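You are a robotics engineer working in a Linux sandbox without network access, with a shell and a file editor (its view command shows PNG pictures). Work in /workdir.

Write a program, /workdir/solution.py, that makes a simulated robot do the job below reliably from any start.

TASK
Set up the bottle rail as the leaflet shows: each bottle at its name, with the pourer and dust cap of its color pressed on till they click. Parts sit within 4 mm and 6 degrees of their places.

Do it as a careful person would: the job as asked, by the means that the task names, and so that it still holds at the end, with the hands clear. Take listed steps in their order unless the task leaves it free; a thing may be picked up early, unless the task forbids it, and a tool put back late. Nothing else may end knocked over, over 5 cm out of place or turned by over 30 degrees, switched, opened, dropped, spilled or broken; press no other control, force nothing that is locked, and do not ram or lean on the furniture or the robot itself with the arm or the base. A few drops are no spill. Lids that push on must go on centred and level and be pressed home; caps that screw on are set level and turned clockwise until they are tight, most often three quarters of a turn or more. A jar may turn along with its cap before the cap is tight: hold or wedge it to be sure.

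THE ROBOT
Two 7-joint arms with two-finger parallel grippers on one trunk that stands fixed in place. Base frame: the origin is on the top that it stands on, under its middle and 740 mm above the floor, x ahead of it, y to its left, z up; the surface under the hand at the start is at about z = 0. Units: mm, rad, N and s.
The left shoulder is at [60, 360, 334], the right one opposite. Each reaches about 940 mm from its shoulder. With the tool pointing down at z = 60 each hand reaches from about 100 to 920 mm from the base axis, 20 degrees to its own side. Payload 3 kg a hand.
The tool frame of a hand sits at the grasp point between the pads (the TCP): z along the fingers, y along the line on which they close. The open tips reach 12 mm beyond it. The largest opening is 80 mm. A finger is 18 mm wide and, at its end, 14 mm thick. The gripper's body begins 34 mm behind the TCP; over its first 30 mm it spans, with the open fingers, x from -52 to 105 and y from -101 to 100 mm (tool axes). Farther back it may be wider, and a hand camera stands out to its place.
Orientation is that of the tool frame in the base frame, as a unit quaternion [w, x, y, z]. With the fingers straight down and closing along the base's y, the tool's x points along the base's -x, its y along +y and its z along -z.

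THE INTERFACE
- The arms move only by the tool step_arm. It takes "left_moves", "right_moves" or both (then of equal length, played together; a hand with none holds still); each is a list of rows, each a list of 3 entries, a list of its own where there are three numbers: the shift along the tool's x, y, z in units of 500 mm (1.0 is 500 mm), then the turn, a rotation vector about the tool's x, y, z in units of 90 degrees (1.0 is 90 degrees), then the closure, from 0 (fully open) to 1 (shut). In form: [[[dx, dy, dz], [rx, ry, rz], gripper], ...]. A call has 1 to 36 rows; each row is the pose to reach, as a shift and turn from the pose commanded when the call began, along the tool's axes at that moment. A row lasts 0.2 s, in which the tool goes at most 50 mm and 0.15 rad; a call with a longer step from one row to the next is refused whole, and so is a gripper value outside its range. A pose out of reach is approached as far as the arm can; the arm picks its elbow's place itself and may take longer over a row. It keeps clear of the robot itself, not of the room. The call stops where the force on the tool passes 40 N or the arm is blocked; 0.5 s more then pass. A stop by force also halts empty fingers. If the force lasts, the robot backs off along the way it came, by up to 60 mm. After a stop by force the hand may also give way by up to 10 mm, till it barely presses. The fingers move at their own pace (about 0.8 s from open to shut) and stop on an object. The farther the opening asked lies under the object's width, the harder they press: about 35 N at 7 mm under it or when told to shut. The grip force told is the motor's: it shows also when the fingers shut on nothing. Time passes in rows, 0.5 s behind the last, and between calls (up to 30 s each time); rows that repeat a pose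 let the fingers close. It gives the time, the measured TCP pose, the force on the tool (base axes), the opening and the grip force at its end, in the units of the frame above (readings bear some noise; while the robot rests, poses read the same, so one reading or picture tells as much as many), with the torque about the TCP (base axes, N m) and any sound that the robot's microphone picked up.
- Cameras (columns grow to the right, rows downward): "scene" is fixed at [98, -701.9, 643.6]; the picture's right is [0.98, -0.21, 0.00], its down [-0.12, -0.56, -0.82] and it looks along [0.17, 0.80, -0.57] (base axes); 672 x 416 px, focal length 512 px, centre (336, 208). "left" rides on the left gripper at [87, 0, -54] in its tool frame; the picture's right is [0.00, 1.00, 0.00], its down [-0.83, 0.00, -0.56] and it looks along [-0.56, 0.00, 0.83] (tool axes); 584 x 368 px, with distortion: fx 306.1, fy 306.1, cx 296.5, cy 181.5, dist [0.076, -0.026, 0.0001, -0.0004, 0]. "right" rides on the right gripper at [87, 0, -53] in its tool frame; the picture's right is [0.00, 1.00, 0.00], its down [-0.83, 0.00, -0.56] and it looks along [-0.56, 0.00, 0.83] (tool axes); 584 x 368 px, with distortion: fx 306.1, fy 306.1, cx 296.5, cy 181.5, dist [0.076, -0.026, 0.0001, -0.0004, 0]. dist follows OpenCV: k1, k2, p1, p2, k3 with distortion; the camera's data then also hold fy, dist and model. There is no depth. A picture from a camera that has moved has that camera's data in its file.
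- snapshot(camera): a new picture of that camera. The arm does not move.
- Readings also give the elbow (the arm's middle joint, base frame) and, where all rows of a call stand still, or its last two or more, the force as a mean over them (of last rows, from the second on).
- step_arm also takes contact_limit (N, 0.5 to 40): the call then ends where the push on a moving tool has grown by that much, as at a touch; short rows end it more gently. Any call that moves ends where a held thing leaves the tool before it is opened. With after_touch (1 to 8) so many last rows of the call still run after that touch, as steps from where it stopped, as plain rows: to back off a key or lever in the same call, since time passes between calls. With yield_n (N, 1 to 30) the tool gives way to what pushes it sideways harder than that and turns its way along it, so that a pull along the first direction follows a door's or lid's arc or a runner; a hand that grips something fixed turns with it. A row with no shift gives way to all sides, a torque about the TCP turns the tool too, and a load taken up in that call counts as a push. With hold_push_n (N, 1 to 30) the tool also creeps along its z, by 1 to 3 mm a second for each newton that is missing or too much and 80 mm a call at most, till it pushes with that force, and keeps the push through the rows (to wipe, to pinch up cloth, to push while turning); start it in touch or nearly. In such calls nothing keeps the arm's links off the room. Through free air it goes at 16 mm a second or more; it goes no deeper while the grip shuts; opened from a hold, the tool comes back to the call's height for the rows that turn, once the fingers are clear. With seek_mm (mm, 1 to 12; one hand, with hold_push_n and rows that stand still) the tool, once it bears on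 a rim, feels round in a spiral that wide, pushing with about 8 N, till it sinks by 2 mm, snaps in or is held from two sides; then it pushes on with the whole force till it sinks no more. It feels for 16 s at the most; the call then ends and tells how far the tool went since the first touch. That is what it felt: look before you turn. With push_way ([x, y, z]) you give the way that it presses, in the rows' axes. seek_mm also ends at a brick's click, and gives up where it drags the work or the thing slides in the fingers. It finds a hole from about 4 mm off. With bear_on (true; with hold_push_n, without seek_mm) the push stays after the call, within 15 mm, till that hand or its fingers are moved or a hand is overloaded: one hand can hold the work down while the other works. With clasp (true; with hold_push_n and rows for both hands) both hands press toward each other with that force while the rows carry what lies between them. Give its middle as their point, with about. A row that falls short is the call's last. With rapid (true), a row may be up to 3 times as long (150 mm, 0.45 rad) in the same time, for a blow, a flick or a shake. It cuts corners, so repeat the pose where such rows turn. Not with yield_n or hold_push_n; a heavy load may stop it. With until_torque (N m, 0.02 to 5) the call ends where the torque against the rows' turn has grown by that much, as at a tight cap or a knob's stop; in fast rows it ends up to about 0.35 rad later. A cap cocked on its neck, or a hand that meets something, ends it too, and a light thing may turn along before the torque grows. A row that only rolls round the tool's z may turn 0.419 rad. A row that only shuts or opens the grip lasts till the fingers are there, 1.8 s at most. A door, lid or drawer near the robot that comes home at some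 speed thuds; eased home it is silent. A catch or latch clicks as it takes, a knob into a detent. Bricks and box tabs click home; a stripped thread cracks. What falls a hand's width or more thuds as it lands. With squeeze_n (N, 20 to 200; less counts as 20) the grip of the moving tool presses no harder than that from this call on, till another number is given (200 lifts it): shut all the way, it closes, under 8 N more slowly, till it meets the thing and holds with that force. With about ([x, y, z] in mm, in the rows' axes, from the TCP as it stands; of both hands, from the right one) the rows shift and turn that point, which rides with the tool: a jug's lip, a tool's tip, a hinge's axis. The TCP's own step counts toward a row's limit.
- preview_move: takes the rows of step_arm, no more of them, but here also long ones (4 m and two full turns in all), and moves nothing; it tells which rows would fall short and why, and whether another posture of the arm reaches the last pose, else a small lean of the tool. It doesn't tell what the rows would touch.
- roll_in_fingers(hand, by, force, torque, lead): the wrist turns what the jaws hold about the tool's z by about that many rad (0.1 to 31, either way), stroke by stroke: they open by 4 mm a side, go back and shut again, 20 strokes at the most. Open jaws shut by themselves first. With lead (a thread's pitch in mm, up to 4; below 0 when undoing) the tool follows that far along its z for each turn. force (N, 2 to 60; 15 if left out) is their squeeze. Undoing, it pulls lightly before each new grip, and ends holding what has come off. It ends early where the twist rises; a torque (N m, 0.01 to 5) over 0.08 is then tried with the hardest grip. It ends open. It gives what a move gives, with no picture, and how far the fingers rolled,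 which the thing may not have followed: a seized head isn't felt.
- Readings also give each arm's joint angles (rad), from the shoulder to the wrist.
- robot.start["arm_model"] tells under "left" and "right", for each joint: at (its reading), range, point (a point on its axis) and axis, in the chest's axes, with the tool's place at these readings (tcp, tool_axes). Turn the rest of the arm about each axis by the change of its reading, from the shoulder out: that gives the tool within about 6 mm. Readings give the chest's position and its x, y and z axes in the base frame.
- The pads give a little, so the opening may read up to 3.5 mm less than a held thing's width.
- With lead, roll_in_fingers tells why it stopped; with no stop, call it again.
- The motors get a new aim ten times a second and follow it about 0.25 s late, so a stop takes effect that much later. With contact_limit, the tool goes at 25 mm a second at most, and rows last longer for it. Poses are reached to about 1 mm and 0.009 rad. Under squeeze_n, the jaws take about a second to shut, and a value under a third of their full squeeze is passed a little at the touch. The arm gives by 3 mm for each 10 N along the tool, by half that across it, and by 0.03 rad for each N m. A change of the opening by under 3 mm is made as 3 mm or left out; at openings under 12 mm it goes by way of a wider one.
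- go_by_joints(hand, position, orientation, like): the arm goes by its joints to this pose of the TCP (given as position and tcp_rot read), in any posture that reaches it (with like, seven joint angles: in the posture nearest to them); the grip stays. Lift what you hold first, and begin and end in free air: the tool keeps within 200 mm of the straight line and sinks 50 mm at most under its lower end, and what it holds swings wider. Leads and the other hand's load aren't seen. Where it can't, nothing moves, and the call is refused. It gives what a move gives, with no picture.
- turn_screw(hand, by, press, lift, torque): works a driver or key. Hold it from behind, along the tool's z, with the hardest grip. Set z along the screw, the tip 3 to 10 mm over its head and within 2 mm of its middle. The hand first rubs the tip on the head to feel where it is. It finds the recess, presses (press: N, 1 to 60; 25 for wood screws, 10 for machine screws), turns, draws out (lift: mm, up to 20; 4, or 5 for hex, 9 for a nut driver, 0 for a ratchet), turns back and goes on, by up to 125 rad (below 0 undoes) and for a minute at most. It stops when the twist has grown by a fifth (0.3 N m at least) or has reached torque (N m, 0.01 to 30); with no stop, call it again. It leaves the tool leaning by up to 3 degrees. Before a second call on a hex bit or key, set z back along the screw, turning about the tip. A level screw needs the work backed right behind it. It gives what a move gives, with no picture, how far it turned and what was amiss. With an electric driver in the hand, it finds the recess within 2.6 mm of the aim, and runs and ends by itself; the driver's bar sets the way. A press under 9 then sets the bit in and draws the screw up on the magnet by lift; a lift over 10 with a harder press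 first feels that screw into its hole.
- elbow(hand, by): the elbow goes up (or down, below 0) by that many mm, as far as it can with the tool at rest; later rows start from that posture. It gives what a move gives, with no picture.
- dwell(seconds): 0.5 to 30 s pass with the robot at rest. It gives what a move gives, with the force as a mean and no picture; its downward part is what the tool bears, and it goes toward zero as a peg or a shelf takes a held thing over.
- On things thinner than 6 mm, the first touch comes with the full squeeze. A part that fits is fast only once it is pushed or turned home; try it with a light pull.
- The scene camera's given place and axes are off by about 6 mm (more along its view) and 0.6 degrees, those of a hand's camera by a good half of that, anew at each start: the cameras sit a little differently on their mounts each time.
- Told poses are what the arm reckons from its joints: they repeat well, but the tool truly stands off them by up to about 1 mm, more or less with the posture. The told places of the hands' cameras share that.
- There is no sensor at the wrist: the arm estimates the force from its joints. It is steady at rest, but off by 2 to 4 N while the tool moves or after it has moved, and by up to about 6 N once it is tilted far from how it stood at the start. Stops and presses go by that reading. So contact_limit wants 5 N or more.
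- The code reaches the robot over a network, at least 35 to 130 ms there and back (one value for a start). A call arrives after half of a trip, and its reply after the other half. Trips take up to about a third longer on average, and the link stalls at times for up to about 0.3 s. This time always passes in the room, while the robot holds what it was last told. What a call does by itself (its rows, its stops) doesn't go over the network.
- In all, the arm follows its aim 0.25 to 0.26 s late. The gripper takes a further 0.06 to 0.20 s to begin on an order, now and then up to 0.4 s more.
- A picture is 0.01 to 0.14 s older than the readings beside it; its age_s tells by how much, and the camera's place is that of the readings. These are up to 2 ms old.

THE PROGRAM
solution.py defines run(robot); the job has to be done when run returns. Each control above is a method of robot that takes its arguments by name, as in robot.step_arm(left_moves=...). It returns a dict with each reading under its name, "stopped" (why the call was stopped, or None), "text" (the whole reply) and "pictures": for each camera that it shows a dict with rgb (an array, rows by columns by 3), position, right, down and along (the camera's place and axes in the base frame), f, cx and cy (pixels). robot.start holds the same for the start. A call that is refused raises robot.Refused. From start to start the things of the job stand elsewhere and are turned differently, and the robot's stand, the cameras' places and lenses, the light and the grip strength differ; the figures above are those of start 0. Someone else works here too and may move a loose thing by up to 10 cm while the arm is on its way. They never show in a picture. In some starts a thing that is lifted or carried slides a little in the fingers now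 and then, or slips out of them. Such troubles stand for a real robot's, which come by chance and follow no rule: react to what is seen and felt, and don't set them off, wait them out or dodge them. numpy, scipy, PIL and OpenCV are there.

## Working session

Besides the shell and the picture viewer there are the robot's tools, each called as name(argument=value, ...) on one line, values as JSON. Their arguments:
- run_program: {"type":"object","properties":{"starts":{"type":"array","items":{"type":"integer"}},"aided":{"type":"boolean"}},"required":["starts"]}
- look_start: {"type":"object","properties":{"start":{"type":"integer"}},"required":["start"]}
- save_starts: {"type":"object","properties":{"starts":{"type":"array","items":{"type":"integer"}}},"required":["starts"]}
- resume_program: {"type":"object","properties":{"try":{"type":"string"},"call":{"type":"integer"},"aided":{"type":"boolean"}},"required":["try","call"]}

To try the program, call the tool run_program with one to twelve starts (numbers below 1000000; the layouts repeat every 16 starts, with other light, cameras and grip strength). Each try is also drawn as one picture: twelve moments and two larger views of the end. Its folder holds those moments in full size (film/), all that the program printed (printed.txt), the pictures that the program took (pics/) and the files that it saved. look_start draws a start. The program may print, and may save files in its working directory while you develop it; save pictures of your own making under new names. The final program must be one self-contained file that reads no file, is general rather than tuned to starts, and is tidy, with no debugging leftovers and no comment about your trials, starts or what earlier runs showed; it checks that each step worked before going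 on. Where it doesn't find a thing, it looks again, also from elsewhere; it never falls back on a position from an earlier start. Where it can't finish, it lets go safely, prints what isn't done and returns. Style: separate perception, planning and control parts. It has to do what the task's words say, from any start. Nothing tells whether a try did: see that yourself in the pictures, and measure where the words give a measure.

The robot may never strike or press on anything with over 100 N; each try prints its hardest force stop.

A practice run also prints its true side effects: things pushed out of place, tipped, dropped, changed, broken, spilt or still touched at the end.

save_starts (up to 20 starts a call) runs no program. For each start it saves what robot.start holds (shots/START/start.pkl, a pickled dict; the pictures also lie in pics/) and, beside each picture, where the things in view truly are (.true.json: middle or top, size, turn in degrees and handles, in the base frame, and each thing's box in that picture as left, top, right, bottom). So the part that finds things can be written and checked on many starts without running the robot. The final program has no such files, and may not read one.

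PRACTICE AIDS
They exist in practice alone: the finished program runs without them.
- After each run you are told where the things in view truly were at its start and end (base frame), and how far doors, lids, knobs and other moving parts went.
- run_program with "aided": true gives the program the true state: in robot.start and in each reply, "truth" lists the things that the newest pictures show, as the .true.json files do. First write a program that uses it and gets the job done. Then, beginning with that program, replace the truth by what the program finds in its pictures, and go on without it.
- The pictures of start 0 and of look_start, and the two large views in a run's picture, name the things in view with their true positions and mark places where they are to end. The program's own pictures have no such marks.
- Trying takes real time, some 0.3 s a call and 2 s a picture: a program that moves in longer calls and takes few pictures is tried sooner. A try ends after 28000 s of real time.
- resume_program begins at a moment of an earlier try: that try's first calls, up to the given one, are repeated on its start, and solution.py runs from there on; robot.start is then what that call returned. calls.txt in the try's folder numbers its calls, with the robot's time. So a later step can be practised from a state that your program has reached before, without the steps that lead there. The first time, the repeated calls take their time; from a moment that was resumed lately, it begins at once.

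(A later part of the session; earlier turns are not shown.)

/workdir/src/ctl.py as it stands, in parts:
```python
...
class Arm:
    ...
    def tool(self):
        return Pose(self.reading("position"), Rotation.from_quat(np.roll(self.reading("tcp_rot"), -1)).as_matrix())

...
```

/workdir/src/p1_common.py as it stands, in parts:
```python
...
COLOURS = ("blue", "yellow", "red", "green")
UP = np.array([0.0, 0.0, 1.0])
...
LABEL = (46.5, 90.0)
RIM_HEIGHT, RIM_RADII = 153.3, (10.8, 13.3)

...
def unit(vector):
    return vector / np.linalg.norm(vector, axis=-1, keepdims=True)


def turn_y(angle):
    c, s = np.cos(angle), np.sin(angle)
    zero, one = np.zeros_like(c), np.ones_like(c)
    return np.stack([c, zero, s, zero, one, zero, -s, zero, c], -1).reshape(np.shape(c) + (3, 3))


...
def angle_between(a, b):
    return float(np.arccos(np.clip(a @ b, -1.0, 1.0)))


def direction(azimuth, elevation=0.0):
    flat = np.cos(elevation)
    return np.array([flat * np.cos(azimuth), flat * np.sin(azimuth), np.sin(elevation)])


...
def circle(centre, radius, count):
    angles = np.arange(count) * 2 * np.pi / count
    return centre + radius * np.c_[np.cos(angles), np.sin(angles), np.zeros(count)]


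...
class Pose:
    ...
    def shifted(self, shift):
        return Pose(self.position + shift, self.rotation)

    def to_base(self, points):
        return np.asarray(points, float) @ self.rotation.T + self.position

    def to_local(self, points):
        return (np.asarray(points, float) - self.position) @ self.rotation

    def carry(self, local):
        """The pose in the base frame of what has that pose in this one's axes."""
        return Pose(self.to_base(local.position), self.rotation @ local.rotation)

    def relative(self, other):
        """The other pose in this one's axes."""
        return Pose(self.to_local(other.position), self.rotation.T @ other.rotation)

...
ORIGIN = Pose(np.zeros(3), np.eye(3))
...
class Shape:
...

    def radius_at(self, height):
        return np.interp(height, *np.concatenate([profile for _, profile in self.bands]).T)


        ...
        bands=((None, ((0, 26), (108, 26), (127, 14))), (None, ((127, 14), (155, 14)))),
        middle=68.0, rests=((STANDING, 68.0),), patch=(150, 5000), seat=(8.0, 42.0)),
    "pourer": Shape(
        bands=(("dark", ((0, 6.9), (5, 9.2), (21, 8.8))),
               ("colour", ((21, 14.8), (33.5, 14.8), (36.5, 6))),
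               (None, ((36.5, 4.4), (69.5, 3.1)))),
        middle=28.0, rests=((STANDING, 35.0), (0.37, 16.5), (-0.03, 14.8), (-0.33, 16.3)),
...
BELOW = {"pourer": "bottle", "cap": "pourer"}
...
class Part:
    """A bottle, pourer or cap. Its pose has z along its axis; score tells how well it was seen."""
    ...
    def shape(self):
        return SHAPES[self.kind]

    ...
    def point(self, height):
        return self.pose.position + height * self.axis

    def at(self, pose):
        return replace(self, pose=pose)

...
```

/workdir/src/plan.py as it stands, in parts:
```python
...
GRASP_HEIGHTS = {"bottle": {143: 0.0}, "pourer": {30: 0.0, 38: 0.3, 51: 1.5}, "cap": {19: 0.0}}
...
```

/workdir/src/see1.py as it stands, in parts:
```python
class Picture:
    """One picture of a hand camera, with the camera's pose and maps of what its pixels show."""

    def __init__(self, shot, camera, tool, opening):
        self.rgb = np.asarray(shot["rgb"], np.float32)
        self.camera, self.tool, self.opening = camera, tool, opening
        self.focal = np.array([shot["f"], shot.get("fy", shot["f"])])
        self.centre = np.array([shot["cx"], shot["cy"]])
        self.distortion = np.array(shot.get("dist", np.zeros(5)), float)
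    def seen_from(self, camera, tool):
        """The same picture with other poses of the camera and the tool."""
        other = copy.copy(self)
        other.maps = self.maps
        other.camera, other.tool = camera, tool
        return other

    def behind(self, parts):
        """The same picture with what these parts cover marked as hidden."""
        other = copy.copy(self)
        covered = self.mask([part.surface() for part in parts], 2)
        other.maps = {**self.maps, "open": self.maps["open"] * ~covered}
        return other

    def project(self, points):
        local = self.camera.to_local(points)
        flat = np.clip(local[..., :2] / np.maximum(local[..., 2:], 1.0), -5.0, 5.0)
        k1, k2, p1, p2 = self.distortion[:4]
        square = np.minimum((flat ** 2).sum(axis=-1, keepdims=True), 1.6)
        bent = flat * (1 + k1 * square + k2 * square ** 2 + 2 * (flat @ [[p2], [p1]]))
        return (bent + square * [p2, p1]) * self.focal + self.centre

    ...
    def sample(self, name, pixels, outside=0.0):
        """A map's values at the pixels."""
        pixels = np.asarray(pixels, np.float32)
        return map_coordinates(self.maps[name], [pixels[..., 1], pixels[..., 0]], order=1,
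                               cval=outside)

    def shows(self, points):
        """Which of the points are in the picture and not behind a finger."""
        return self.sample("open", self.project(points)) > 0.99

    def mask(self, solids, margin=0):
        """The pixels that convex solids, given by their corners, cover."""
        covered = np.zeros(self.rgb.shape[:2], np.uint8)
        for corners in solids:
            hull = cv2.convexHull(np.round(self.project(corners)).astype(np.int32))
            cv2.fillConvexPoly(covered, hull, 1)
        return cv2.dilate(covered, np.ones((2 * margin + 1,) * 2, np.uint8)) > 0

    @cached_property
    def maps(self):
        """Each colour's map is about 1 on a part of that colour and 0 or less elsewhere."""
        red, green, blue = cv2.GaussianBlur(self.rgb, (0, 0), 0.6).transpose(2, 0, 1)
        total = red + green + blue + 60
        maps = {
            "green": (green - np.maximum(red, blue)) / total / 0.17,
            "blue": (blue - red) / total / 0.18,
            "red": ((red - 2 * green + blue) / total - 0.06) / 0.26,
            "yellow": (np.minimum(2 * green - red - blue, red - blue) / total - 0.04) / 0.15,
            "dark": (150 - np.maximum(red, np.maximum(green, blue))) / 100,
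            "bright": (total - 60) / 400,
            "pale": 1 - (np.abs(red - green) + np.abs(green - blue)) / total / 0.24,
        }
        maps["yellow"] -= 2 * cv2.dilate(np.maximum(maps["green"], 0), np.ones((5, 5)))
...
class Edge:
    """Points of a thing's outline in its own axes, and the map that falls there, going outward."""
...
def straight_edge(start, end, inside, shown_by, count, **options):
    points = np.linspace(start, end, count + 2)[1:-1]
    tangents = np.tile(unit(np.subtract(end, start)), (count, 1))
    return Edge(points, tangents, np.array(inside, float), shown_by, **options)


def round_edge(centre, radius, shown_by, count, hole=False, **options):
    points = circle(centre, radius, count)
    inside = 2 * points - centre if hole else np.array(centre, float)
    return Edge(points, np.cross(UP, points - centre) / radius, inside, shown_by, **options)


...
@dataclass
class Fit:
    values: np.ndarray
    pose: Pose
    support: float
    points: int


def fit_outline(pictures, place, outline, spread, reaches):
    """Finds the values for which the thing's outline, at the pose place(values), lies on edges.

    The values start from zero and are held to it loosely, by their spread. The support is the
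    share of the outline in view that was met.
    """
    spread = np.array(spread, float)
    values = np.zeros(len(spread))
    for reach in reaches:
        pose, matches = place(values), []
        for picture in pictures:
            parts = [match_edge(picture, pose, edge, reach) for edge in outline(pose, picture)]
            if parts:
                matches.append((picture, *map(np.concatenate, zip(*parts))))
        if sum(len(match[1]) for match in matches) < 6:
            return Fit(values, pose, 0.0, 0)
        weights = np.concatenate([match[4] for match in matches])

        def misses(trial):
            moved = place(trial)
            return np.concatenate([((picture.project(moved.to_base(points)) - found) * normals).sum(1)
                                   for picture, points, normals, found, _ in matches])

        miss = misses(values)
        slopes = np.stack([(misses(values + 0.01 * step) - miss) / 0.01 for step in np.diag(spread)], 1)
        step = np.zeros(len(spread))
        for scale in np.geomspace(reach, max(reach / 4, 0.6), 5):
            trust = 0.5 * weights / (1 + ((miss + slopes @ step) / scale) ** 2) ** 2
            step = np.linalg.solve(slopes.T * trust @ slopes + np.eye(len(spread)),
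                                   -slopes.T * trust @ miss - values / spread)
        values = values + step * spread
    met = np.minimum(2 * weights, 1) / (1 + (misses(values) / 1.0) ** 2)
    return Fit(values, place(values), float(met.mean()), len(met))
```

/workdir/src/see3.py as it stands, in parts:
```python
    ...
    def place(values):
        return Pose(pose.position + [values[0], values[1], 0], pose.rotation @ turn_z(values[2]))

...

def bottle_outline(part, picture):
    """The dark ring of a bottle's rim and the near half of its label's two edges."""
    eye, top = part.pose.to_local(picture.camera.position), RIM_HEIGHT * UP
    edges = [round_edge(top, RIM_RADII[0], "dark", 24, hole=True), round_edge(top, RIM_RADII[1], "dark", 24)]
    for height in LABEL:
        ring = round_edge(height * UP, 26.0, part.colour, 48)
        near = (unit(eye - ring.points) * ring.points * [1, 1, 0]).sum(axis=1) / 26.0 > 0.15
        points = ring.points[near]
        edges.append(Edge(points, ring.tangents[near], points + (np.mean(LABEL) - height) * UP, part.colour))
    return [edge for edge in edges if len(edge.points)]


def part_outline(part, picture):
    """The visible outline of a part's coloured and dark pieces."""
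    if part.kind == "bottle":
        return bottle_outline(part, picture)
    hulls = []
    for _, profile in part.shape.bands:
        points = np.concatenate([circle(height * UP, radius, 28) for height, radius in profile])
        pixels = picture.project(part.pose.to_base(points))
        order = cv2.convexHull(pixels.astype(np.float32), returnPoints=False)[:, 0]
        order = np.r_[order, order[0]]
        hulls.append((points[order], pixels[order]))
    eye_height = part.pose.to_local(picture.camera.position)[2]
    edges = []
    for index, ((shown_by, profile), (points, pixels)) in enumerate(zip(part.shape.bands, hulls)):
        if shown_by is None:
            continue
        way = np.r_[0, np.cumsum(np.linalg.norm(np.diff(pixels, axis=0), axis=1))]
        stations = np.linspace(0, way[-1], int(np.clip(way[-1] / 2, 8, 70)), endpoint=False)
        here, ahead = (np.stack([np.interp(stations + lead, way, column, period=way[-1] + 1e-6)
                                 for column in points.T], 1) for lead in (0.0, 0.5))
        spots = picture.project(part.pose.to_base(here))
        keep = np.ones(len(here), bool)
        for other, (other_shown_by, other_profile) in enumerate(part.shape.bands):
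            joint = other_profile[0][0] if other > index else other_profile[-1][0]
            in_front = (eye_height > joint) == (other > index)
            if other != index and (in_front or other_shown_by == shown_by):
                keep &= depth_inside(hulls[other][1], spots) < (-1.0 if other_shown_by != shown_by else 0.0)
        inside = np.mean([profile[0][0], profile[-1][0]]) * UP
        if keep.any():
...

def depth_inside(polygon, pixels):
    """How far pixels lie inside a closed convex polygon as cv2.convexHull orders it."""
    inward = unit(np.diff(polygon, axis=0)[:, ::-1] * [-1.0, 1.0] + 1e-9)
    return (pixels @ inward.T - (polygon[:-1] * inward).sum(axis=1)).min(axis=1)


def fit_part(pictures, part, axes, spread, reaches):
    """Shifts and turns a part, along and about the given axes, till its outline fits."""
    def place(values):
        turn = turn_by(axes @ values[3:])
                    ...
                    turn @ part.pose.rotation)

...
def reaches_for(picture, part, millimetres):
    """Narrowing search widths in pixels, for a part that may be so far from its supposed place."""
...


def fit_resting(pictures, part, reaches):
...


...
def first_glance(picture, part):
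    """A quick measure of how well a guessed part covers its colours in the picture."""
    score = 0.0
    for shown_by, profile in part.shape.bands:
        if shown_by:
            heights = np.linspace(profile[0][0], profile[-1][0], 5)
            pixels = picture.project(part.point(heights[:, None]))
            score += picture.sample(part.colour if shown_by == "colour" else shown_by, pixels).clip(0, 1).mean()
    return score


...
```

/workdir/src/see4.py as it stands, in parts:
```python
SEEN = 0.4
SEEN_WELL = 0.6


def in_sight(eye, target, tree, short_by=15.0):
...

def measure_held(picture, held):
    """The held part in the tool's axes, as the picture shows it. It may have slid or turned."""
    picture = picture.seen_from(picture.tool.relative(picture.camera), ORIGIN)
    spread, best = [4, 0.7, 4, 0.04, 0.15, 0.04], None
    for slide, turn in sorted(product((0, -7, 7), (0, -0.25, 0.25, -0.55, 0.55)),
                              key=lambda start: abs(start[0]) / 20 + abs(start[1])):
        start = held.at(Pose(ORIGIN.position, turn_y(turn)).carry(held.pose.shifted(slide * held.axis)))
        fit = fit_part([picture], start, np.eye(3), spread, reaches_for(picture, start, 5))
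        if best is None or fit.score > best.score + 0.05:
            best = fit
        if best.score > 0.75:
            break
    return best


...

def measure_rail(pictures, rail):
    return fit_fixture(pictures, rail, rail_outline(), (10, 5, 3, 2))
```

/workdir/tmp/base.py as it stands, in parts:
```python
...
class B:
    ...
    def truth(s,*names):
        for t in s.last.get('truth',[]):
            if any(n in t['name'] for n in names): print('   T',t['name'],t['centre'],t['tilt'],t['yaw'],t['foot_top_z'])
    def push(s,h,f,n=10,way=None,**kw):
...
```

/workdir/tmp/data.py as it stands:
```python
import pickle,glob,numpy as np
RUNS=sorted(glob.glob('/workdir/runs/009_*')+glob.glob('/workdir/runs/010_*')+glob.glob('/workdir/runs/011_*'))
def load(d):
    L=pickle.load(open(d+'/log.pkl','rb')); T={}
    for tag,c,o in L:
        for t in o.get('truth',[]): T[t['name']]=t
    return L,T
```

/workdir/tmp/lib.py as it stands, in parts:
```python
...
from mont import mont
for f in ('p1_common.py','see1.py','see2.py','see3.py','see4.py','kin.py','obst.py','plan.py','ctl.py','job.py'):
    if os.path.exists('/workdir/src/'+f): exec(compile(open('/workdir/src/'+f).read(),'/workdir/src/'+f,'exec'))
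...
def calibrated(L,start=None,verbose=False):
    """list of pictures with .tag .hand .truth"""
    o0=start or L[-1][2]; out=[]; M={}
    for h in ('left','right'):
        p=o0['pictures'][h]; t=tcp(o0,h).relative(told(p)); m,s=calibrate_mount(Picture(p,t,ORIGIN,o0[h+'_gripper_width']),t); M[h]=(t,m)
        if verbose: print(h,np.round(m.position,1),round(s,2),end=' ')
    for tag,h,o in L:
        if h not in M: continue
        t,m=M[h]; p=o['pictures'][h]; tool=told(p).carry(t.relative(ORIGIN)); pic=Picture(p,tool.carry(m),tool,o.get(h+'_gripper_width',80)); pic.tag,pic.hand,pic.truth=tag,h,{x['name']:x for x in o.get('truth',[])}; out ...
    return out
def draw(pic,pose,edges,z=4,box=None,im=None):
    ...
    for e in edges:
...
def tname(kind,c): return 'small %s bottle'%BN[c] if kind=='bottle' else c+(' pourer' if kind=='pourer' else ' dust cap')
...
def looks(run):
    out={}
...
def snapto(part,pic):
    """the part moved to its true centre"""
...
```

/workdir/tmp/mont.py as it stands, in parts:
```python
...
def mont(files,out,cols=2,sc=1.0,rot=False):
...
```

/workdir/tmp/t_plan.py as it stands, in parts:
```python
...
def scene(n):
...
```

View /workdir/tmp/m.png

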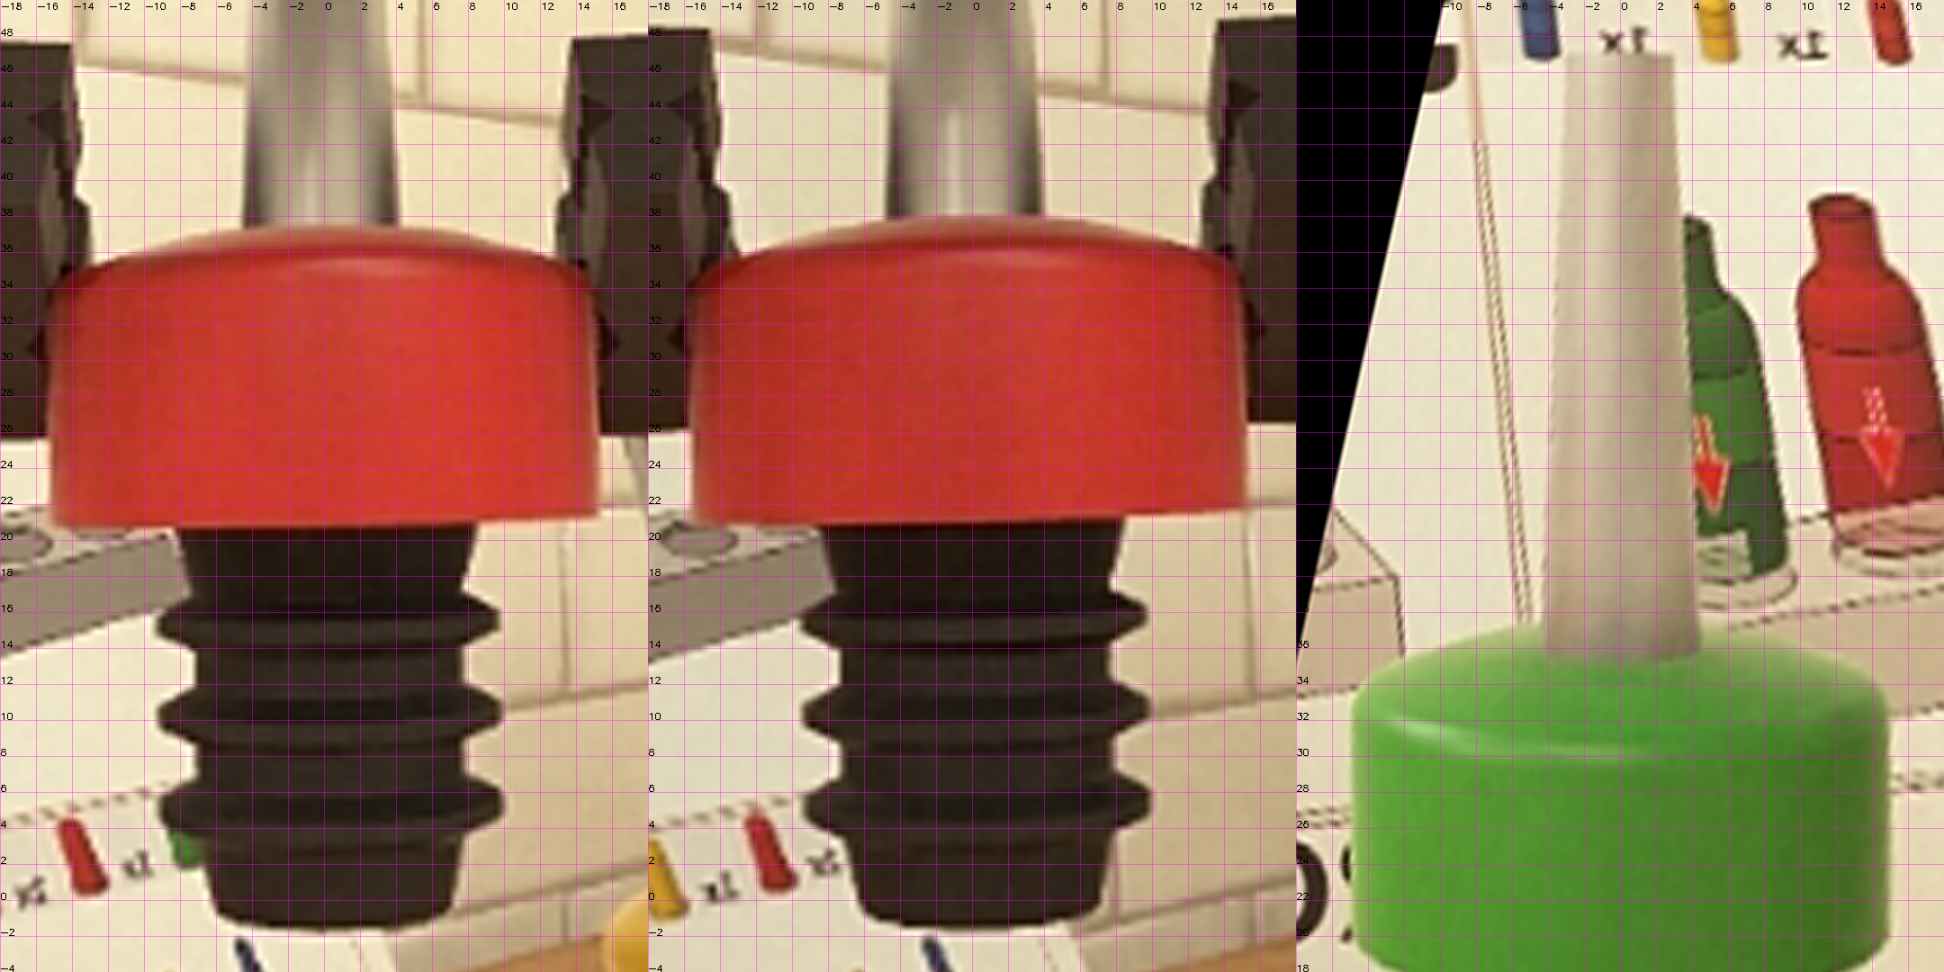

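```bash
cd /workdir && cp -r src src_v1 && python3 - <<'E'
import re
def sub(f,a,b,n=1):
    s=open('src/'+f).read(); assert s.count(a)>=1,(f,a); open('src/'+f,'w').write(s.replace(a,b) if n==0 else s.replace(a,b,n))
sub('p1_common.py','''        bands=(("dark", ((0, 6.9), (5, 9.2), (21, 8.8))),
               ("colour", ((21, 14.8), (33.5, 14.8), (36.5, 6))),
''','''        bands=(("dark", ((0, 6.5), (3.6, 7.3), (21, 7.6))),
               *(("dark", ((rib - 1.6, 7.3), (rib - 0.3, 9.4), (rib + 0.3, 9.4), (rib + 1.6, 7.3)))
                 for rib in (5.2, 10.3, 15.4)),
               ("colour", ((21, 14.8), (33.5, 14.8), (36.5, 6))),
''')
sub('p1_common.py','''        return np.interp(height, *np.concatenate([profile for _, profile in self.bands]).T)
''','''        return np.max([np.interp(height, *np.transpose(profile), left=0, right=0)
                       for _, profile in self.bands], axis=0)
''')
sub('see1.py','''    The values start from zero and are held to it loosely, by their spread. The support is the
    share of the outline in view that was met.
    """
    spread = np.array(spread, float)
    values = np.zeros(len(spread))
    for reach in reaches:
        pose, matches = place(values), []''','''    The values start from zero and are held to it loosely, by their spread. One more is added,
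    for the pixels by which all edges may seem to lie too far in or out. The support is the share
    of the outline in view that was met.
    """
    spread = np.r_[spread, EDGE_BIAS]
    values = np.zeros(len(spread))
    for reach in reaches:
        pose, matches = place(values[:-1]), []''')
sub('see1.py','''            return Fit(values, pose, 0.0, 0)''','''            return Fit(pose, 0.0, 0)''')
sub('see1.py','''            moved = place(trial)
            return np.concatenate([((picture.project(moved.to_base(points)) - found) * normals).sum(1)
                                   for picture, points, normals, found, _ in matches])''','''            moved = place(trial[:-1])
            return np.concatenate([((picture.project(moved.to_base(points)) - found) * normals).sum(1)
                                   for picture, points, normals, found, _ in matches]) + trial[-1]''')
sub('see1.py','return Fit(values, place(values), float(met.mean()), len(met))','return Fit(place(values[:-1]), float(met.mean()), len(met))')
sub('see1.py','''class Fit:
    values: np.ndarray
''','''class Fit:
''')
sub('see1.py','class Picture:','EDGE_BIAS = 0.25\n\n\nclass Picture:')
s=open('src/see3.py').read()
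a=s.index('def bottle_outline'); b=s.index('def depth_inside')
s=s[:a]+'''def bottle_outline(part, picture):
    """The near half of a bottle's label, and the ring of its rim, which looks dark from above."""
    eye, top = part.pose.to_local(picture.camera.position), RIM_HEIGHT * UP
    radius, edges = part.shape.radius_at(part.shape.middle), []
    if unit(eye - top)[2] > 0.25:
        edges += [round_edge(top, RIM_RADII[0], "dark", 24, hole=True), round_edge(top, RIM_RADII[1], "dark", 24)]
    for height in LABEL:
        ring = round_edge(height * UP, radius, part.colour, 48)
        near = (unit(eye - ring.points) * ring.points * [1, 1, 0]).sum(axis=1) / radius > 0.15
        points = ring.points[near]
        edges.append(Edge(points, ring.tangents[near], points + (np.mean(LABEL) - height) * UP, part.colour))
    distance = np.hypot(*eye[:2])
    if distance > 2 * radius:
        for side in (-1, 1):
            foot = radius * direction(np.arctan2(eye[1], eye[0]) + side * np.arccos(radius / distance))
            edges.append(straight_edge(foot + LABEL[0] * UP, foot + LABEL[1] * UP, np.mean(LABEL) * UP, part.colour, 12))
    return [edge for edge in edges if len(edge.points)]


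def part_outline(part, picture):
    """The visible outline of a part's coloured and dark pieces."""
    if part.kind == "bottle":
        return bottle_outline(part, picture)
    hulls = []
    for points in part.shape.rings:
        pixels = picture.project(part.pose.to_base(points))
        order = cv2.convexHull(pixels.astype(np.float32), returnPoints=False)[:, 0]
        order = np.r_[order, order[0]]
        hulls.append((points[order], pixels[order]))
    eye_height = part.pose.to_local(picture.camera.position)[2]
    pieces = {}
    for index, ((shown_by, profile), (points, pixels)) in enumerate(zip(part.shape.bands, hulls)):
        if shown_by is None:
            continue
        way = np.r_[0, np.cumsum(np.linalg.norm(np.diff(pixels, axis=0), axis=1))]
        stations = np.linspace(0, way[-1], int(np.clip(way[-1] / 2, 8, 70)), endpoint=False)
        here, ahead = (np.stack([np.interp((stations + lead) % way[-1], way, column) for column in points.T], 1)
                       for lead in (0.0, 0.5))
        spots = picture.project(part.pose.to_base(here))
        keep = np.ones(len(here), bool)
        for other, (other_shown_by, other_profile) in enumerate(part.shape.bands):
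            joint = other_profile[0][0] if other > index else other_profile[-1][0]
            in_front = (eye_height > joint) == (other > index)
            if other != index and (in_front or other_shown_by == shown_by):
                keep &= depth_inside(hulls[other][1], spots) < (-1.0 if other_shown_by != shown_by else 0.0)
        inside = np.tile(np.mean([profile[0][0], profile[-1][0]]) * UP, (len(here), 1))
        pieces.setdefault(shown_by, []).append((here[keep], unit(ahead - here + 1e-9)[keep], inside[keep]))
    edges = [Edge(*map(np.concatenate, zip(*arrays)), part.colour if shown_by == "colour" else shown_by)
             for shown_by, arrays in pieces.items()]
    return [edge for edge in edges if len(edge.points)]


'''+s[b:]
s=s.replace('''    score = 0.0
    for shown_by, profile in part.shape.bands:
        if shown_by:
            heights = np.linspace(profile[0][0], profile[-1][0], 5)
            pixels = picture.project(part.point(heights[:, None]))
            score += picture.sample(part.colour if shown_by == "colour" else shown_by, pixels).clip(0, 1).mean()
    return score
''','''    score = 0.0
    for shown_by, profile in part.shape.bands:
        if shown_by and profile[-1][0] - profile[0][0] > 5:
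            heights = np.linspace(profile[0][0], profile[-1][0], 5)
            pixels = picture.project(part.point(heights[:, None]))
            score += picture.sample(part.colour if shown_by == "colour" else shown_by, pixels).clip(0, 1).mean()
    return score
''') if False else s
open('src/see3.py','w').write(s)
sub('p1_common.py','''    def radius_at(self''','''    @cached_property
    def rings(self):
        """For each band, points on the rings of its profile."""
        return [np.concatenate([circle(height * UP, radius, 40) for height, radius in profile])
                for _, profile in self.bands]

    def radius_at(self''')
s=open('src/see4.py').read()
a=s.index('def measure_held'); b=s.index('def measure_rail')
s=s[:a]+'''def squashed_view(picture, held):
    """The picture as taken in the tool's axes, stretched so that a squeezed cap seems round again."""
    camera = picture.tool.relative(picture.camera)
    scale = np.array([1.0, min(picture.opening / CAP_WIDTH, 1.0) if held.kind == "cap" else 1.0, 1.0])
    return picture.seen_from(Pose(camera.position / scale, camera.rotation * scale[:, None]), ORIGIN)


def measure_held(picture, held):
    """The held part in the tool's axes, as the picture shows it. It may have slid or turned."""
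    picture = squashed_view(picture, held)

    def fitted(start, looseness):
        spread = np.array([1.0, 0.4, 1.0, 0.02, 0.025, 0.02]) * [looseness, 1, looseness, 1, looseness, 1]
        return fit_part([picture], start, np.eye(3), spread, reaches_for(picture, start, 2 + looseness))

    best = fitted(held, 1)
    for slide, turn in sorted(product((0, -7, 7), (0, -0.25, 0.25, -0.55, 0.55)),
                              key=lambda start: abs(start[0]) / 20 + abs(start[1])):
        if best.score > 0.75:
            break
        start = held.at(Pose(ORIGIN.position, turn_y(turn)).carry(held.pose.shifted(slide * held.axis)))
        fit = fitted(fitted(start, 4), 1)
        if fit.score > max(best.score + 0.1, SEEN_WELL):
            best = fit
    return best


def measure_seated(pictures, part):
    """A part that stands in the rail or on another, at the place where the pictures show it."""
    return fit_part(pictures, part, np.eye(3), [1.5, 1.5, 0.7, 0.003, 0.003, 1e-4], reaches_for(pictures[-1], part, 5))


'''+s[b:]
s=s.replace('SEEN_WELL = 0.6\n','SEEN_WELL = 0.6\nCAP_WIDTH = 14.8\n')
open('src/see4.py','w').write(s)
E
cd tmp && cat > t_near.py <<'E'
from lib import *
import time
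runs=sys.argv[1:] or ['014_start3']
def err(q,p):
    t=p.truth.get(tname(q.kind,q.colour))
    if not t: return 'no truth'
    e=q.point(q.shape.length/2)-t['centre']; w=unit((q.middle-p.camera.position)*[1,1,0])
    return 'depth %5.1f lat %5.1f z %5.1f tilt %.1f/%d'%(e@w,e@np.cross(UP,w),e[2],np.degrees(angle_between(q.axis,UP)),t['tilt'])
for r in runs:
    L=looks(r)
    for n,p in L.items():
        if r[:3]=='014' and n>306: break
        if p.held:
            t=time.time(); h=measure_held(p,p.held); q=h.at(p.tool.carry(h.pose)); sl=np.degrees(angle_between(p.tool.rotation[:,2],-UP))
            s='%s %3d held %-14s slant %2.0f %.2f %s'%(r[:3],n,h.name,sl,h.score,err(q,p))
            if h.kind!='bottle' and p.by[-1]=='line_up':
                b=measure_seated([p.behind([q])],snapto(p.scene.parts[h.colour+' '+BELOW[h.kind]],p)); s+=' | seat %.2f %s'%(b.score,err(b,p))
            print(s,'%.1fs'%(time.time()-t))
        elif p.by[-1] in('sight','take'):
            for name,part in p.scene.parts.items():
                if tname(part.kind,part.colour) in p.truth and np.linalg.norm((part.point(GRASP_HEIGHTS[part.kind].__iter__().__next__())-p.tool.position)@p.tool.rotation[:,:2])<12:
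                    q=fit_resting([p],part,reaches_for(p,part,6)); print('%s %3d %-5s%-14s lean  %2.0f %.2f %s'%(r[:3],n,p.by[-1],name,np.degrees(angle_between(p.tool.rotation[:,2],-UP)),q.score,err(q,p)))
E
python3 t_near.py
```

```text
014  29 sightgreen bottle   lean   0 0.78 depth   1.3 lat  -0.0 z  -0.4 tilt 0.2/0
014  32 take green bottle   lean   0 0.75 depth   1.7 lat   0.1 z  -0.2 tilt 0.2/0
014  40 held green bottle   slant  0 0.65 depth   2.7 lat  -0.3 z   1.0 tilt 0.3/0 0.4s
014  43 held green bottle   slant  1 0.64 depth   2.4 lat  -0.3 z   0.7 tilt 0.1/0 0.4s
014  49 held green bottle   slant  1 0.65 depth   2.6 lat  -0.6 z   0.9 tilt 0.3/1 0.4s
014  55 held green bottle   slant  1 0.65 depth   2.5 lat  -0.5 z   1.4 tilt 0.4/1 0.4s
014  66 sightyellow bottle  lean  30 0.77 depth   0.5 lat   1.0 z  -0.5 tilt 0.2/0
014  69 take yellow bottle  lean  30 0.74 depth   1.4 lat   0.2 z  -0.4 tilt 0.2/0
014  77 held yellow bottle  slant 30 0.73 depth   1.1 lat   0.2 z  -0.6 tilt 0.5/0 0.4s
014  80 held yellow bottle  slant 29 0.75 depth   0.9 lat   0.1 z  -0.4 tilt 0.2/1 0.4s
014  91 sightred bottle     lean  45 0.71 depth   5.2 lat   1.0 z  -0.4 tilt 0.2/0
014  94 take red bottle     lean  45 0.62 depth   5.7 lat   1.4 z   0.2 tilt 0.1/0
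014 103 held red bottle     slant 45 0.80 depth  -0.5 lat  -0.0 z   4.0 tilt 1.1/0 0.1s
014 106 held red bottle     slant 45 0.74 depth   0.9 lat   0.7 z   3.7 tilt 0.3/0 0.4s
014 118 sightblue bottle    lean  60 0.60 depth   9.5 lat   1.2 z  -0.2 tilt 0.1/0
014 127 sightblue bottle    lean  60 0.58 depth  10.4 lat   0.3 z  -0.3 tilt 0.2/0
014 136 sightblue bottle    lean  60 0.56 depth  10.5 lat   0.5 z  -0.3 tilt 0.1/0
014 145 sightblue bottle    lean  60 0.58 depth   9.9 lat   0.2 z  -0.3 tilt 0.1/0
014 154 sightgreen pourer   lean   0 0.85 depth   1.3 lat  -0.2 z  -0.2 tilt 0.0/0
014 157 take green pourer   lean   0 0.69 depth   1.4 lat  -0.4 z  -0.5 tilt 0.0/0
014 165 held green pourer   slant  0 0.81 depth   0.4 lat   0.1 z  -0.4 tilt 1.5/0 0.0s
014 168 held green pourer   slant  3 0.85 depth   1.1 lat  -0.8 z  -0.9 tilt 0.8/3 | seat 0.74 depth   1.8 lat  -0.7 z   0.0 tilt 0.1/0 0.0s
014 179 sightyellow pourer  lean  15 0.70 depth   0.7 lat  -0.1 z   0.2 tilt 0.0/0
014 182 take yellow pourer  lean  15 0.58 depth   0.8 lat  -0.5 z  -0.2 tilt 0.0/0
014 189 held yellow pourer  slant 15 0.88 depth  -1.3 lat  -0.4 z   0.6 tilt 1.8/0 0.0s
014 192 held yellow pourer  slant 12 0.91 depth  -0.6 lat   0.1 z   0.4 tilt 0.2/3 | seat 0.71 depth   1.9 lat   0.3 z  -0.0 tilt 0.0/0 0.0s
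014 202 sightred pourer     lean  30 0.91 depth   0.6 lat  -0.8 z  -0.1 tilt 67.0/70
014 205 take red pourer     lean  30 0.84 depth   0.1 lat   0.6 z  -0.1 tilt 67.1/70
014 213 held red pourer     slant 37 0.80 depth   0.7 lat   0.4 z   0.5 tilt 0.9/3 0.0s
014 216 held red pourer     slant 38 0.79 depth   1.0 lat  -0.3 z   0.4 tilt 0.3/2 | seat 0.64 depth   2.0 lat  -0.6 z   1.2 tilt 0.0/0 0.0s
014 222 held red pourer     slant 39 0.78 depth   1.7 lat  -0.1 z   0.4 tilt 1.1/2 | seat 0.66 depth   2.1 lat  -1.0 z   1.1 tilt 0.0/0 0.0s
014 228 held red pourer     slant 40 0.77 depth   2.0 lat   0.2 z   0.6 tilt 1.3/3 | seat 0.69 depth   1.4 lat  -0.4 z   0.9 tilt 0.0/0 0.0s
014 236 held red pourer     slant 40 0.78 depth   1.0 lat  -0.2 z   0.7 tilt 1.0/2 | seat 0.67 depth   1.9 lat  -0.1 z   1.3 tilt 0.0/0 0.0s
014 244 held red pourer     slant 40 0.76 depth   0.5 lat  -0.3 z   0.9 tilt 0.4/2 | seat 0.65 depth   1.5 lat  -0.7 z   1.0 tilt 0.1/0 0.0s
014 250 held red pourer     slant 40 0.77 depth   1.0 lat  -0.2 z   0.2 tilt 0.8/4 | seat 0.66 depth   1.5 lat  -0.8 z   1.0 tilt 0.0/0 0.0s
014 265 sightred pourer     lean  30 0.91 depth   0.2 lat  -0.9 z  -0.0 tilt 66.8/70
014 268 take red pourer     lean  30 0.86 depth   0.6 lat   0.9 z  -0.1 tilt 67.4/70
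014 276 held red pourer     slant 37 0.80 depth   0.2 lat  -0.0 z   1.2 tilt 0.9/3 0.0s
014 279 held red pourer     slant 39 0.80 depth   1.2 lat  -0.5 z   0.1 tilt 0.4/2 | seat 0.70 depth   1.7 lat  -0.7 z   1.1 tilt 0.0/0 0.0s
014 291 sightred cap        lean  15 0.93 depth   0.8 lat   0.8 z  -0.2 tilt 93.6/94
014 294 take red cap        lean  15 0.91 depth   0.3 lat   0.7 z  -0.2 tilt 93.9/94
014 303 held red cap        slant 79 0.77 depth   0.3 lat   0.1 z   1.4 tilt 0.4/2 0.0s
014 306 held red cap        slant 79 0.47 depth   3.9 lat   0.3 z   2.8 tilt 0.9/4 | seat 0.70 depth   0.9 lat   0.3 z   0.4 tilt 0.0/0 0.3s
```

```bash
cd /workdir/tmp && cat > a.py <<'E'
from lib import *
L=looks('014_start3'); ims=[]
for n,name in ((32,'green bottle'),(43,None),(94,'red bottle'),(118,'blue bottle')):
    p=L[n]; q=snapto(p.scene.parts[name] if name else p.held.at(p.tool.carry(p.held.pose)),p)
    ims.append(draw(p,q.pose,part_outline(q,p),4,(190,0,410,300)))
mont(ims,'m.png',4,.6)
E
python3 a.py
```

```text
(no output)
```

View /workdir/tmp/m.png

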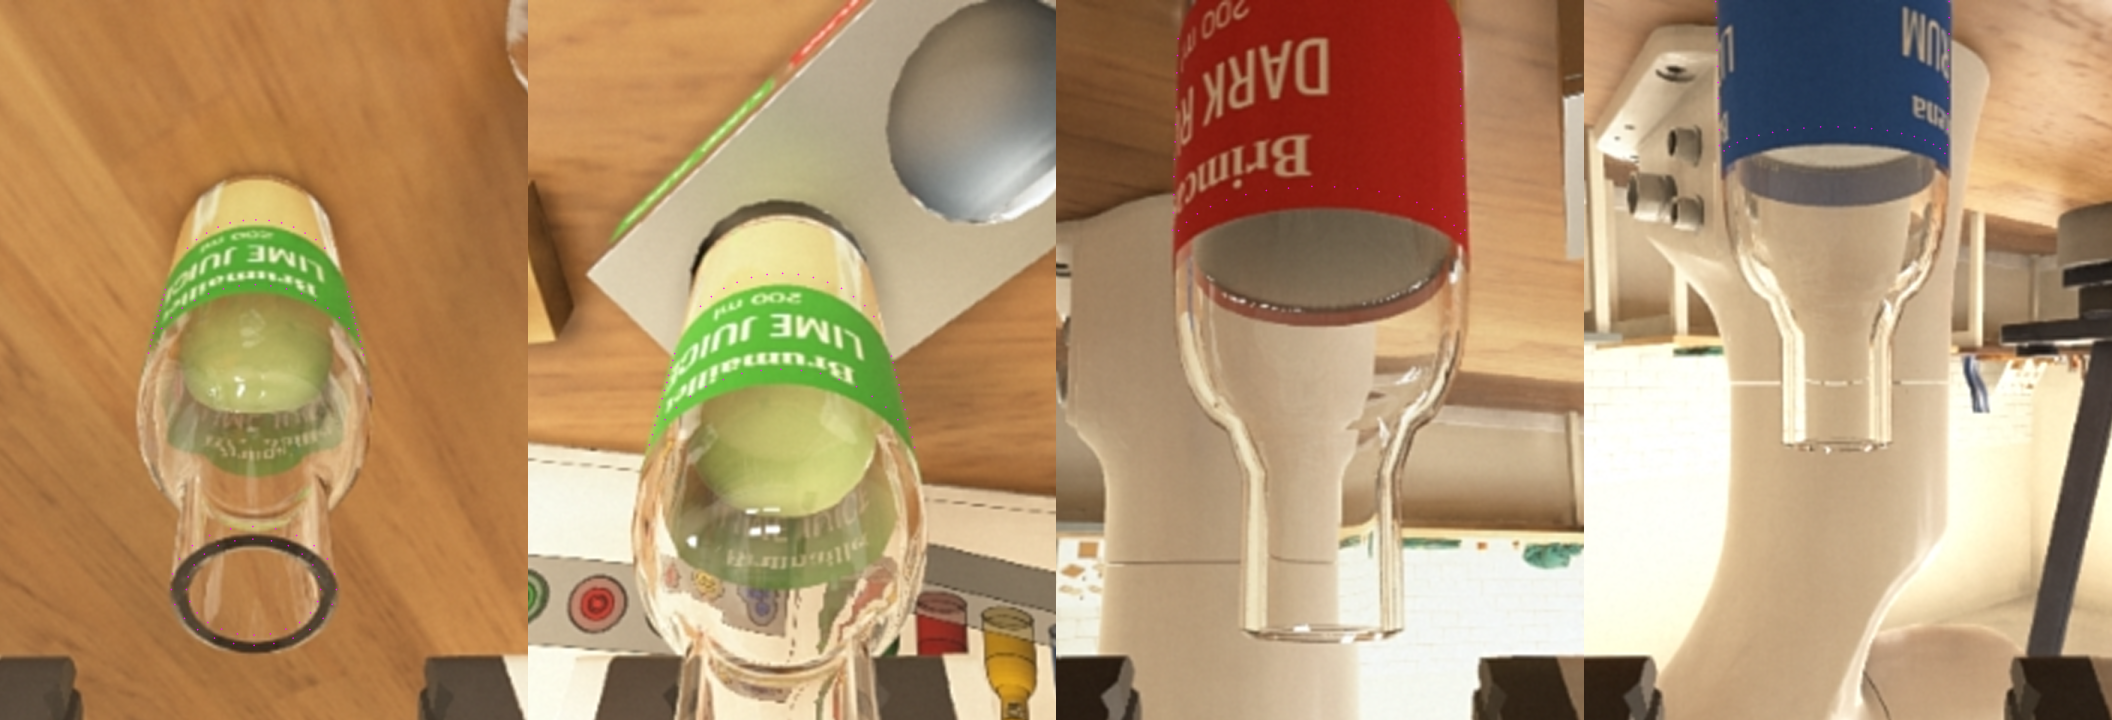

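```bash
cd /workdir/tmp && sed -i "s/tool=told(p).carry(t.relative(ORIGIN));/tool=tcp(o,h);/" lib.py && cat > a.py <<'E'
from lib import *
def heights(p,q):
    out=[]; E=bottle_outline(q,p); col=[e for e in E if e.shown_by!='dark']; dk=[e for e in E if e.shown_by=='dark']
    groups=[[e for e in col if np.ptp(e.points[:,2])<.1 and abs(e.points[0,2]-h)<.1] for h in LABEL]+[dk]
    for g in groups:
        if not g: out.append(np.nan); continue
        f=fit_outline([p],lambda v:q.pose.shifted(v[0]*UP+v[1]*unit(np.cross(UP,q.middle-p.camera.position))),lambda *_:g,[5,1],(8,4,2,2))
        out.append(f.pose.position[2]-q.pose.position[2] if f.support>.6 and f.points>9 else np.nan)
    return out
def tb(p,c):
    t=p.truth.get(tname('bottle',c))
    return t and t['tilt']<1 and Part('bottle',c,Pose(np.array([*t['centre'][:2],t['foot_top_z'][0]]),np.eye(3)))
def rep(tag,pics):
    R=[]
    for p in pics:
        for c in COLOURS:
            q=tb(p,c)
            if q and p.shows([q.middle])[0]:
                el=np.degrees(np.arcsin(unit(p.camera.position-q.point(90))[2])); d=np.linalg.norm(p.camera.position-q.middle)
                if el<68: R.append([el,d,*heights(p,q)])
    R=np.array(R)
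    for lo,hi in ((0,35),(35,55),(55,70)):
        r=R[(R[:,0]>lo)&(R[:,0]<=hi)]
        if len(r): print(tag,lo,hi,len(r),np.nanmedian(r,0).round(1),np.isfinite(r[:,2:]).sum(0))
import warnings; warnings.simplefilter('ignore')
rep('014',looks('014_start3').values())
for s in RUNS[2:]:
    L,_=load(s); rep(s[-7:],calibrated(L))
E
python3 a.py
```

```text
014 0 35 18 [ 21.5 190.7   6.1   3.7   2. ] [ 7 15  1]
014 35 55 10 [ 52.  449.8   3.9   3.    0.6] [7 8 4]
014 55 70 19 [ 64.3 245.9   5.3   3.8   1.7] [16 16 16]
start38 0 35 1 [ 30.  748.2   1.8  -1.1   nan] [1 1 0]
start38 35 55 5 [ 43.8 548.6  -0.8   1.7  -1.6] [3 4 3]
start38 55 70 2 [ 58.8 563.4   0.8  -2.4  -3. ] [2 2 2]
start39 35 55 7 [ 44.7 535.7   3.    3.7   1.4] [6 5 4]
start39 55 70 4 [ 59.9 550.    1.8   2.6   0.3] [4 4 4]
start40 0 35 1 [ 32.6 700.9   nan   nan   nan] [0 0 0]
start40 35 55 7 [ 43.7 533.3   4.    3.6  -0.3] [4 5 3]
start40 55 70 6 [ 58.  544.2  -2.6  -3.5  -0.7] [3 3 3]
start41 0 35 1 [ 33.5 668.7  10.7   7.1   4.8] [1 1 1]
start41 35 55 6 [ 45.4 525.    3.9   4.4   3.7] [4 6 2]
start41 55 70 5 [ 64.9 533.5   2.    6.5   3.7] [2 4 4]
start42 0 35 1 [ 31.8 708.9   nan   nan   0.4] [0 0 1]
start42 35 55 5 [ 37.5 512.5   3.6   3.4   0.8] [5 5 2]
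start42 55 70 3 [ 58.3 550.    5.    5.1   1.6] [3 3 3]
start43 0 35 1 [ 33.8 661.4   nan   nan   0.6] [0 0 1]
start43 35 55 5 [ 39.7 578.8   5.4   2.5   0.7] [5 5 3]
start43 55 70 4 [ 61.3 488.2   3.8   1.2  -0.4] [4 4 3]
start44 0 35 1 [ 33.1 410.    3.5   3.7   nan] [1 1 0]
start44 35 55 5 [ 36.8 637.2   5.    3.6   1.2] [4 5 2]
start44 55 70 4 [ 64.3 531.5   4.    3.3   1.2] [4 4 4]
start45 35 55 6 [ 48.5 506.9   5.    5.1   2.4] [6 5 4]
start45 55 70 7 [ 58.7 531.6   2.7   0.8   0.8] [7 6 7]
start46 35 55 6 [ 44.1 575.5   4.4   3.3   0.8] [5 6 3]
start46 55 70 5 [ 59.3 554.6   3.4   1.7  -0.1] [5 5 5]
start47 0 35 2 [ 33.7 673.6   1.   -1.6   nan] [2 2 0]
start47 35 55 5 [ 47.7 512.5   4.    4.4   0.4] [5 5 4]
start47 55 70 6 [ 63.  535.5  -1.    3.   -3.1] [3 2 5]
start48 35 55 7 [ 47.2 548.8   2.6   2.3  -0.7] [4 4 3]
start48 55 70 5 [ 65.3 471.9   5.3   5.6   2.7] [3 3 3]
start49 0 35 1 [ 35.  639.7   nan   nan   nan] [0 0 0]
start49 35 55 7 [ 43.9 550.9   0.5   1.6  -0.1] [4 5 5]
start49 55 70 4 [ 63.6 500.6  -2.    0.2  -1.8] [2 3 4]
start50 35 55 8 [ 47.2 502.3   3.1   2.2  -1.3] [6 6 6]
start50 55 70 8 [ 63.5 487.4   4.5   5.7   1.9] [5 5 7]
start51 35 55 4 [ 42.4 565.8   3.6   3.2   0.5] [4 4 3]
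start51 55 70 6 [ 64.1 539.3   1.3   1.5  -0.8] [6 6 6]
```

```bash
cd /workdir && sed -i 's/^LABEL = .*/LABEL = (50.5, 93.3)/; s/^RIM_HEIGHT, RIM_RADII = 153.3/RIM_HEIGHT, RIM_RADII = 154.8/; s/middle=68.0, rests=((STANDING, 68.0),)/middle=72.0, rests=((STANDING, 72.0),)/' src/p1_common.py && cd tmp && python3 t_near.py | grep -E "bottle|seat|cap"; cat > a.py <<'E'
from lib import *
L=looks('014_start3'); ims=[]
for n in (303,306):
    p=L[n]; h=measure_held(p,L[303].held); print(h.score,h.pose.position,h.axis); s=squashed_view(p,h)
    ims.append(draw(s,h.pose,part_outline(h,s),6,(240,220,350,360)))
p=L[303]; s=squashed_view(p,p.held); ims.append(draw(s,p.held.pose,part_outline(p.held,s),6,(240,220,350,360)))
mont(ims,'m.png',3,.9)
E
python3 a.py
```

```text
014  29 sightgreen bottle   lean   0 0.80 depth   0.3 lat  -0.1 z  -0.4 tilt 0.2/0
014  32 take green bottle   lean   0 0.81 depth   0.4 lat   0.1 z  -0.4 tilt 0.2/0
014  40 held green bottle   slant  0 0.71 depth   1.6 lat  -0.3 z   0.0 tilt 0.2/0 0.4s
014  43 held green bottle   slant  1 0.72 depth   0.7 lat  -0.3 z   0.8 tilt 0.6/0 0.3s
014  49 held green bottle   slant  1 0.72 depth   1.0 lat  -0.6 z   1.1 tilt 0.3/1 0.4s
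014  55 held green bottle   slant  1 0.73 depth   0.9 lat  -0.5 z   1.4 tilt 0.3/1 0.3s
014  66 sightyellow bottle  lean  30 0.78 depth   0.6 lat   1.0 z  -0.5 tilt 0.2/0
014  69 take yellow bottle  lean  30 0.75 depth   1.1 lat   0.2 z  -0.5 tilt 0.2/0
014  77 held yellow bottle  slant 30 0.72 depth   0.6 lat   0.1 z  -1.6 tilt 0.7/0 0.4s
014  80 held yellow bottle  slant 29 0.69 depth   0.6 lat   0.1 z  -0.6 tilt 0.6/1 0.4s
014  91 sightred bottle     lean  45 0.86 depth   0.3 lat   0.3 z  -0.5 tilt 0.2/0
014  94 take red bottle     lean  45 0.89 depth  -0.3 lat   0.3 z   0.1 tilt 0.1/0
014 103 held red bottle     slant 45 0.84 depth  -0.7 lat  -0.1 z   0.7 tilt 0.9/0 0.1s
014 106 held red bottle     slant 45 0.88 depth  -0.3 lat   0.6 z   1.6 tilt 1.2/0 0.1s
014 118 sightblue bottle    lean  60 0.82 depth   1.1 lat   0.5 z  -0.6 tilt 0.2/0
014 127 sightblue bottle    lean  60 0.80 depth   1.5 lat   0.4 z  -0.6 tilt 0.2/0
014 136 sightblue bottle    lean  60 0.84 depth   1.7 lat   0.4 z  -0.5 tilt 0.1/0
014 145 sightblue bottle    lean  60 0.81 depth   1.2 lat   0.4 z  -0.6 tilt 0.1/0
014 168 held green pourer   slant  3 0.85 depth   1.1 lat  -0.8 z  -0.9 tilt 0.8/3 | seat 0.75 depth   0.9 lat  -0.8 z  -0.2 tilt 0.1/0 0.0s
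014 192 held yellow pourer  slant 12 0.91 depth  -0.6 lat   0.1 z   0.4 tilt 0.2/3 | seat 0.77 depth   0.8 lat   0.4 z  -0.4 tilt 0.1/0 0.1s
014 216 held red pourer     slant 38 0.79 depth   1.0 lat  -0.3 z   0.4 tilt 0.3/2 | seat 0.67 depth   1.0 lat  -0.6 z   0.2 tilt 0.0/0 0.1s
014 222 held red pourer     slant 39 0.78 depth   1.7 lat  -0.1 z   0.4 tilt 1.1/2 | seat 0.67 depth   0.7 lat  -1.0 z   0.2 tilt 0.0/0 0.1s
014 228 held red pourer     slant 40 0.77 depth   2.0 lat   0.2 z   0.6 tilt 1.3/3 | seat 0.71 depth   0.2 lat  -0.4 z  -0.1 tilt 0.0/0 0.1s
014 236 held red pourer     slant 40 0.78 depth   1.0 lat  -0.2 z   0.7 tilt 1.0/2 | seat 0.68 depth   0.7 lat  -0.0 z   0.3 tilt 0.0/0 0.0s
014 244 held red pourer     slant 40 0.76 depth   0.5 lat  -0.3 z   0.9 tilt 0.4/2 | seat 0.67 depth   0.7 lat  -0.7 z  -0.0 tilt 0.0/0 0.0s
014 250 held red pourer     slant 40 0.77 depth   1.0 lat  -0.2 z   0.2 tilt 0.8/4 | seat 0.68 depth   0.5 lat  -0.9 z   0.0 tilt 0.0/0 0.0s
014 279 held red pourer     slant 39 0.80 depth   1.2 lat  -0.5 z   0.1 tilt 0.4/2 | seat 0.70 depth   0.6 lat  -0.6 z   0.1 tilt 0.0/0 0.1s
014 291 sightred cap        lean  15 0.93 depth   0.8 lat   0.8 z  -0.2 tilt 93.6/94
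014 294 take red cap        lean  15 0.91 depth   0.3 lat   0.7 z  -0.2 tilt 93.9/94
014 303 held red cap        slant 79 0.77 depth   0.3 lat   0.1 z   1.4 tilt 0.4/2 0.0s
014 306 held red cap        slant 79 0.47 depth   3.9 lat   0.3 z   2.8 tilt 0.9/4 | seat 0.70 depth   0.9 lat   0.3 z   0.4 tilt 0.0/0 0.4s
0.7698911961702548 [16.14735573 -0.26639461 11.03612019] [-0.97897576  0.00962979 -0.20374917]
0.6629554692649321 [16.17528312 -0.16929129 11.26654456] [-0.98042478  0.00060129 -0.19689309]
```

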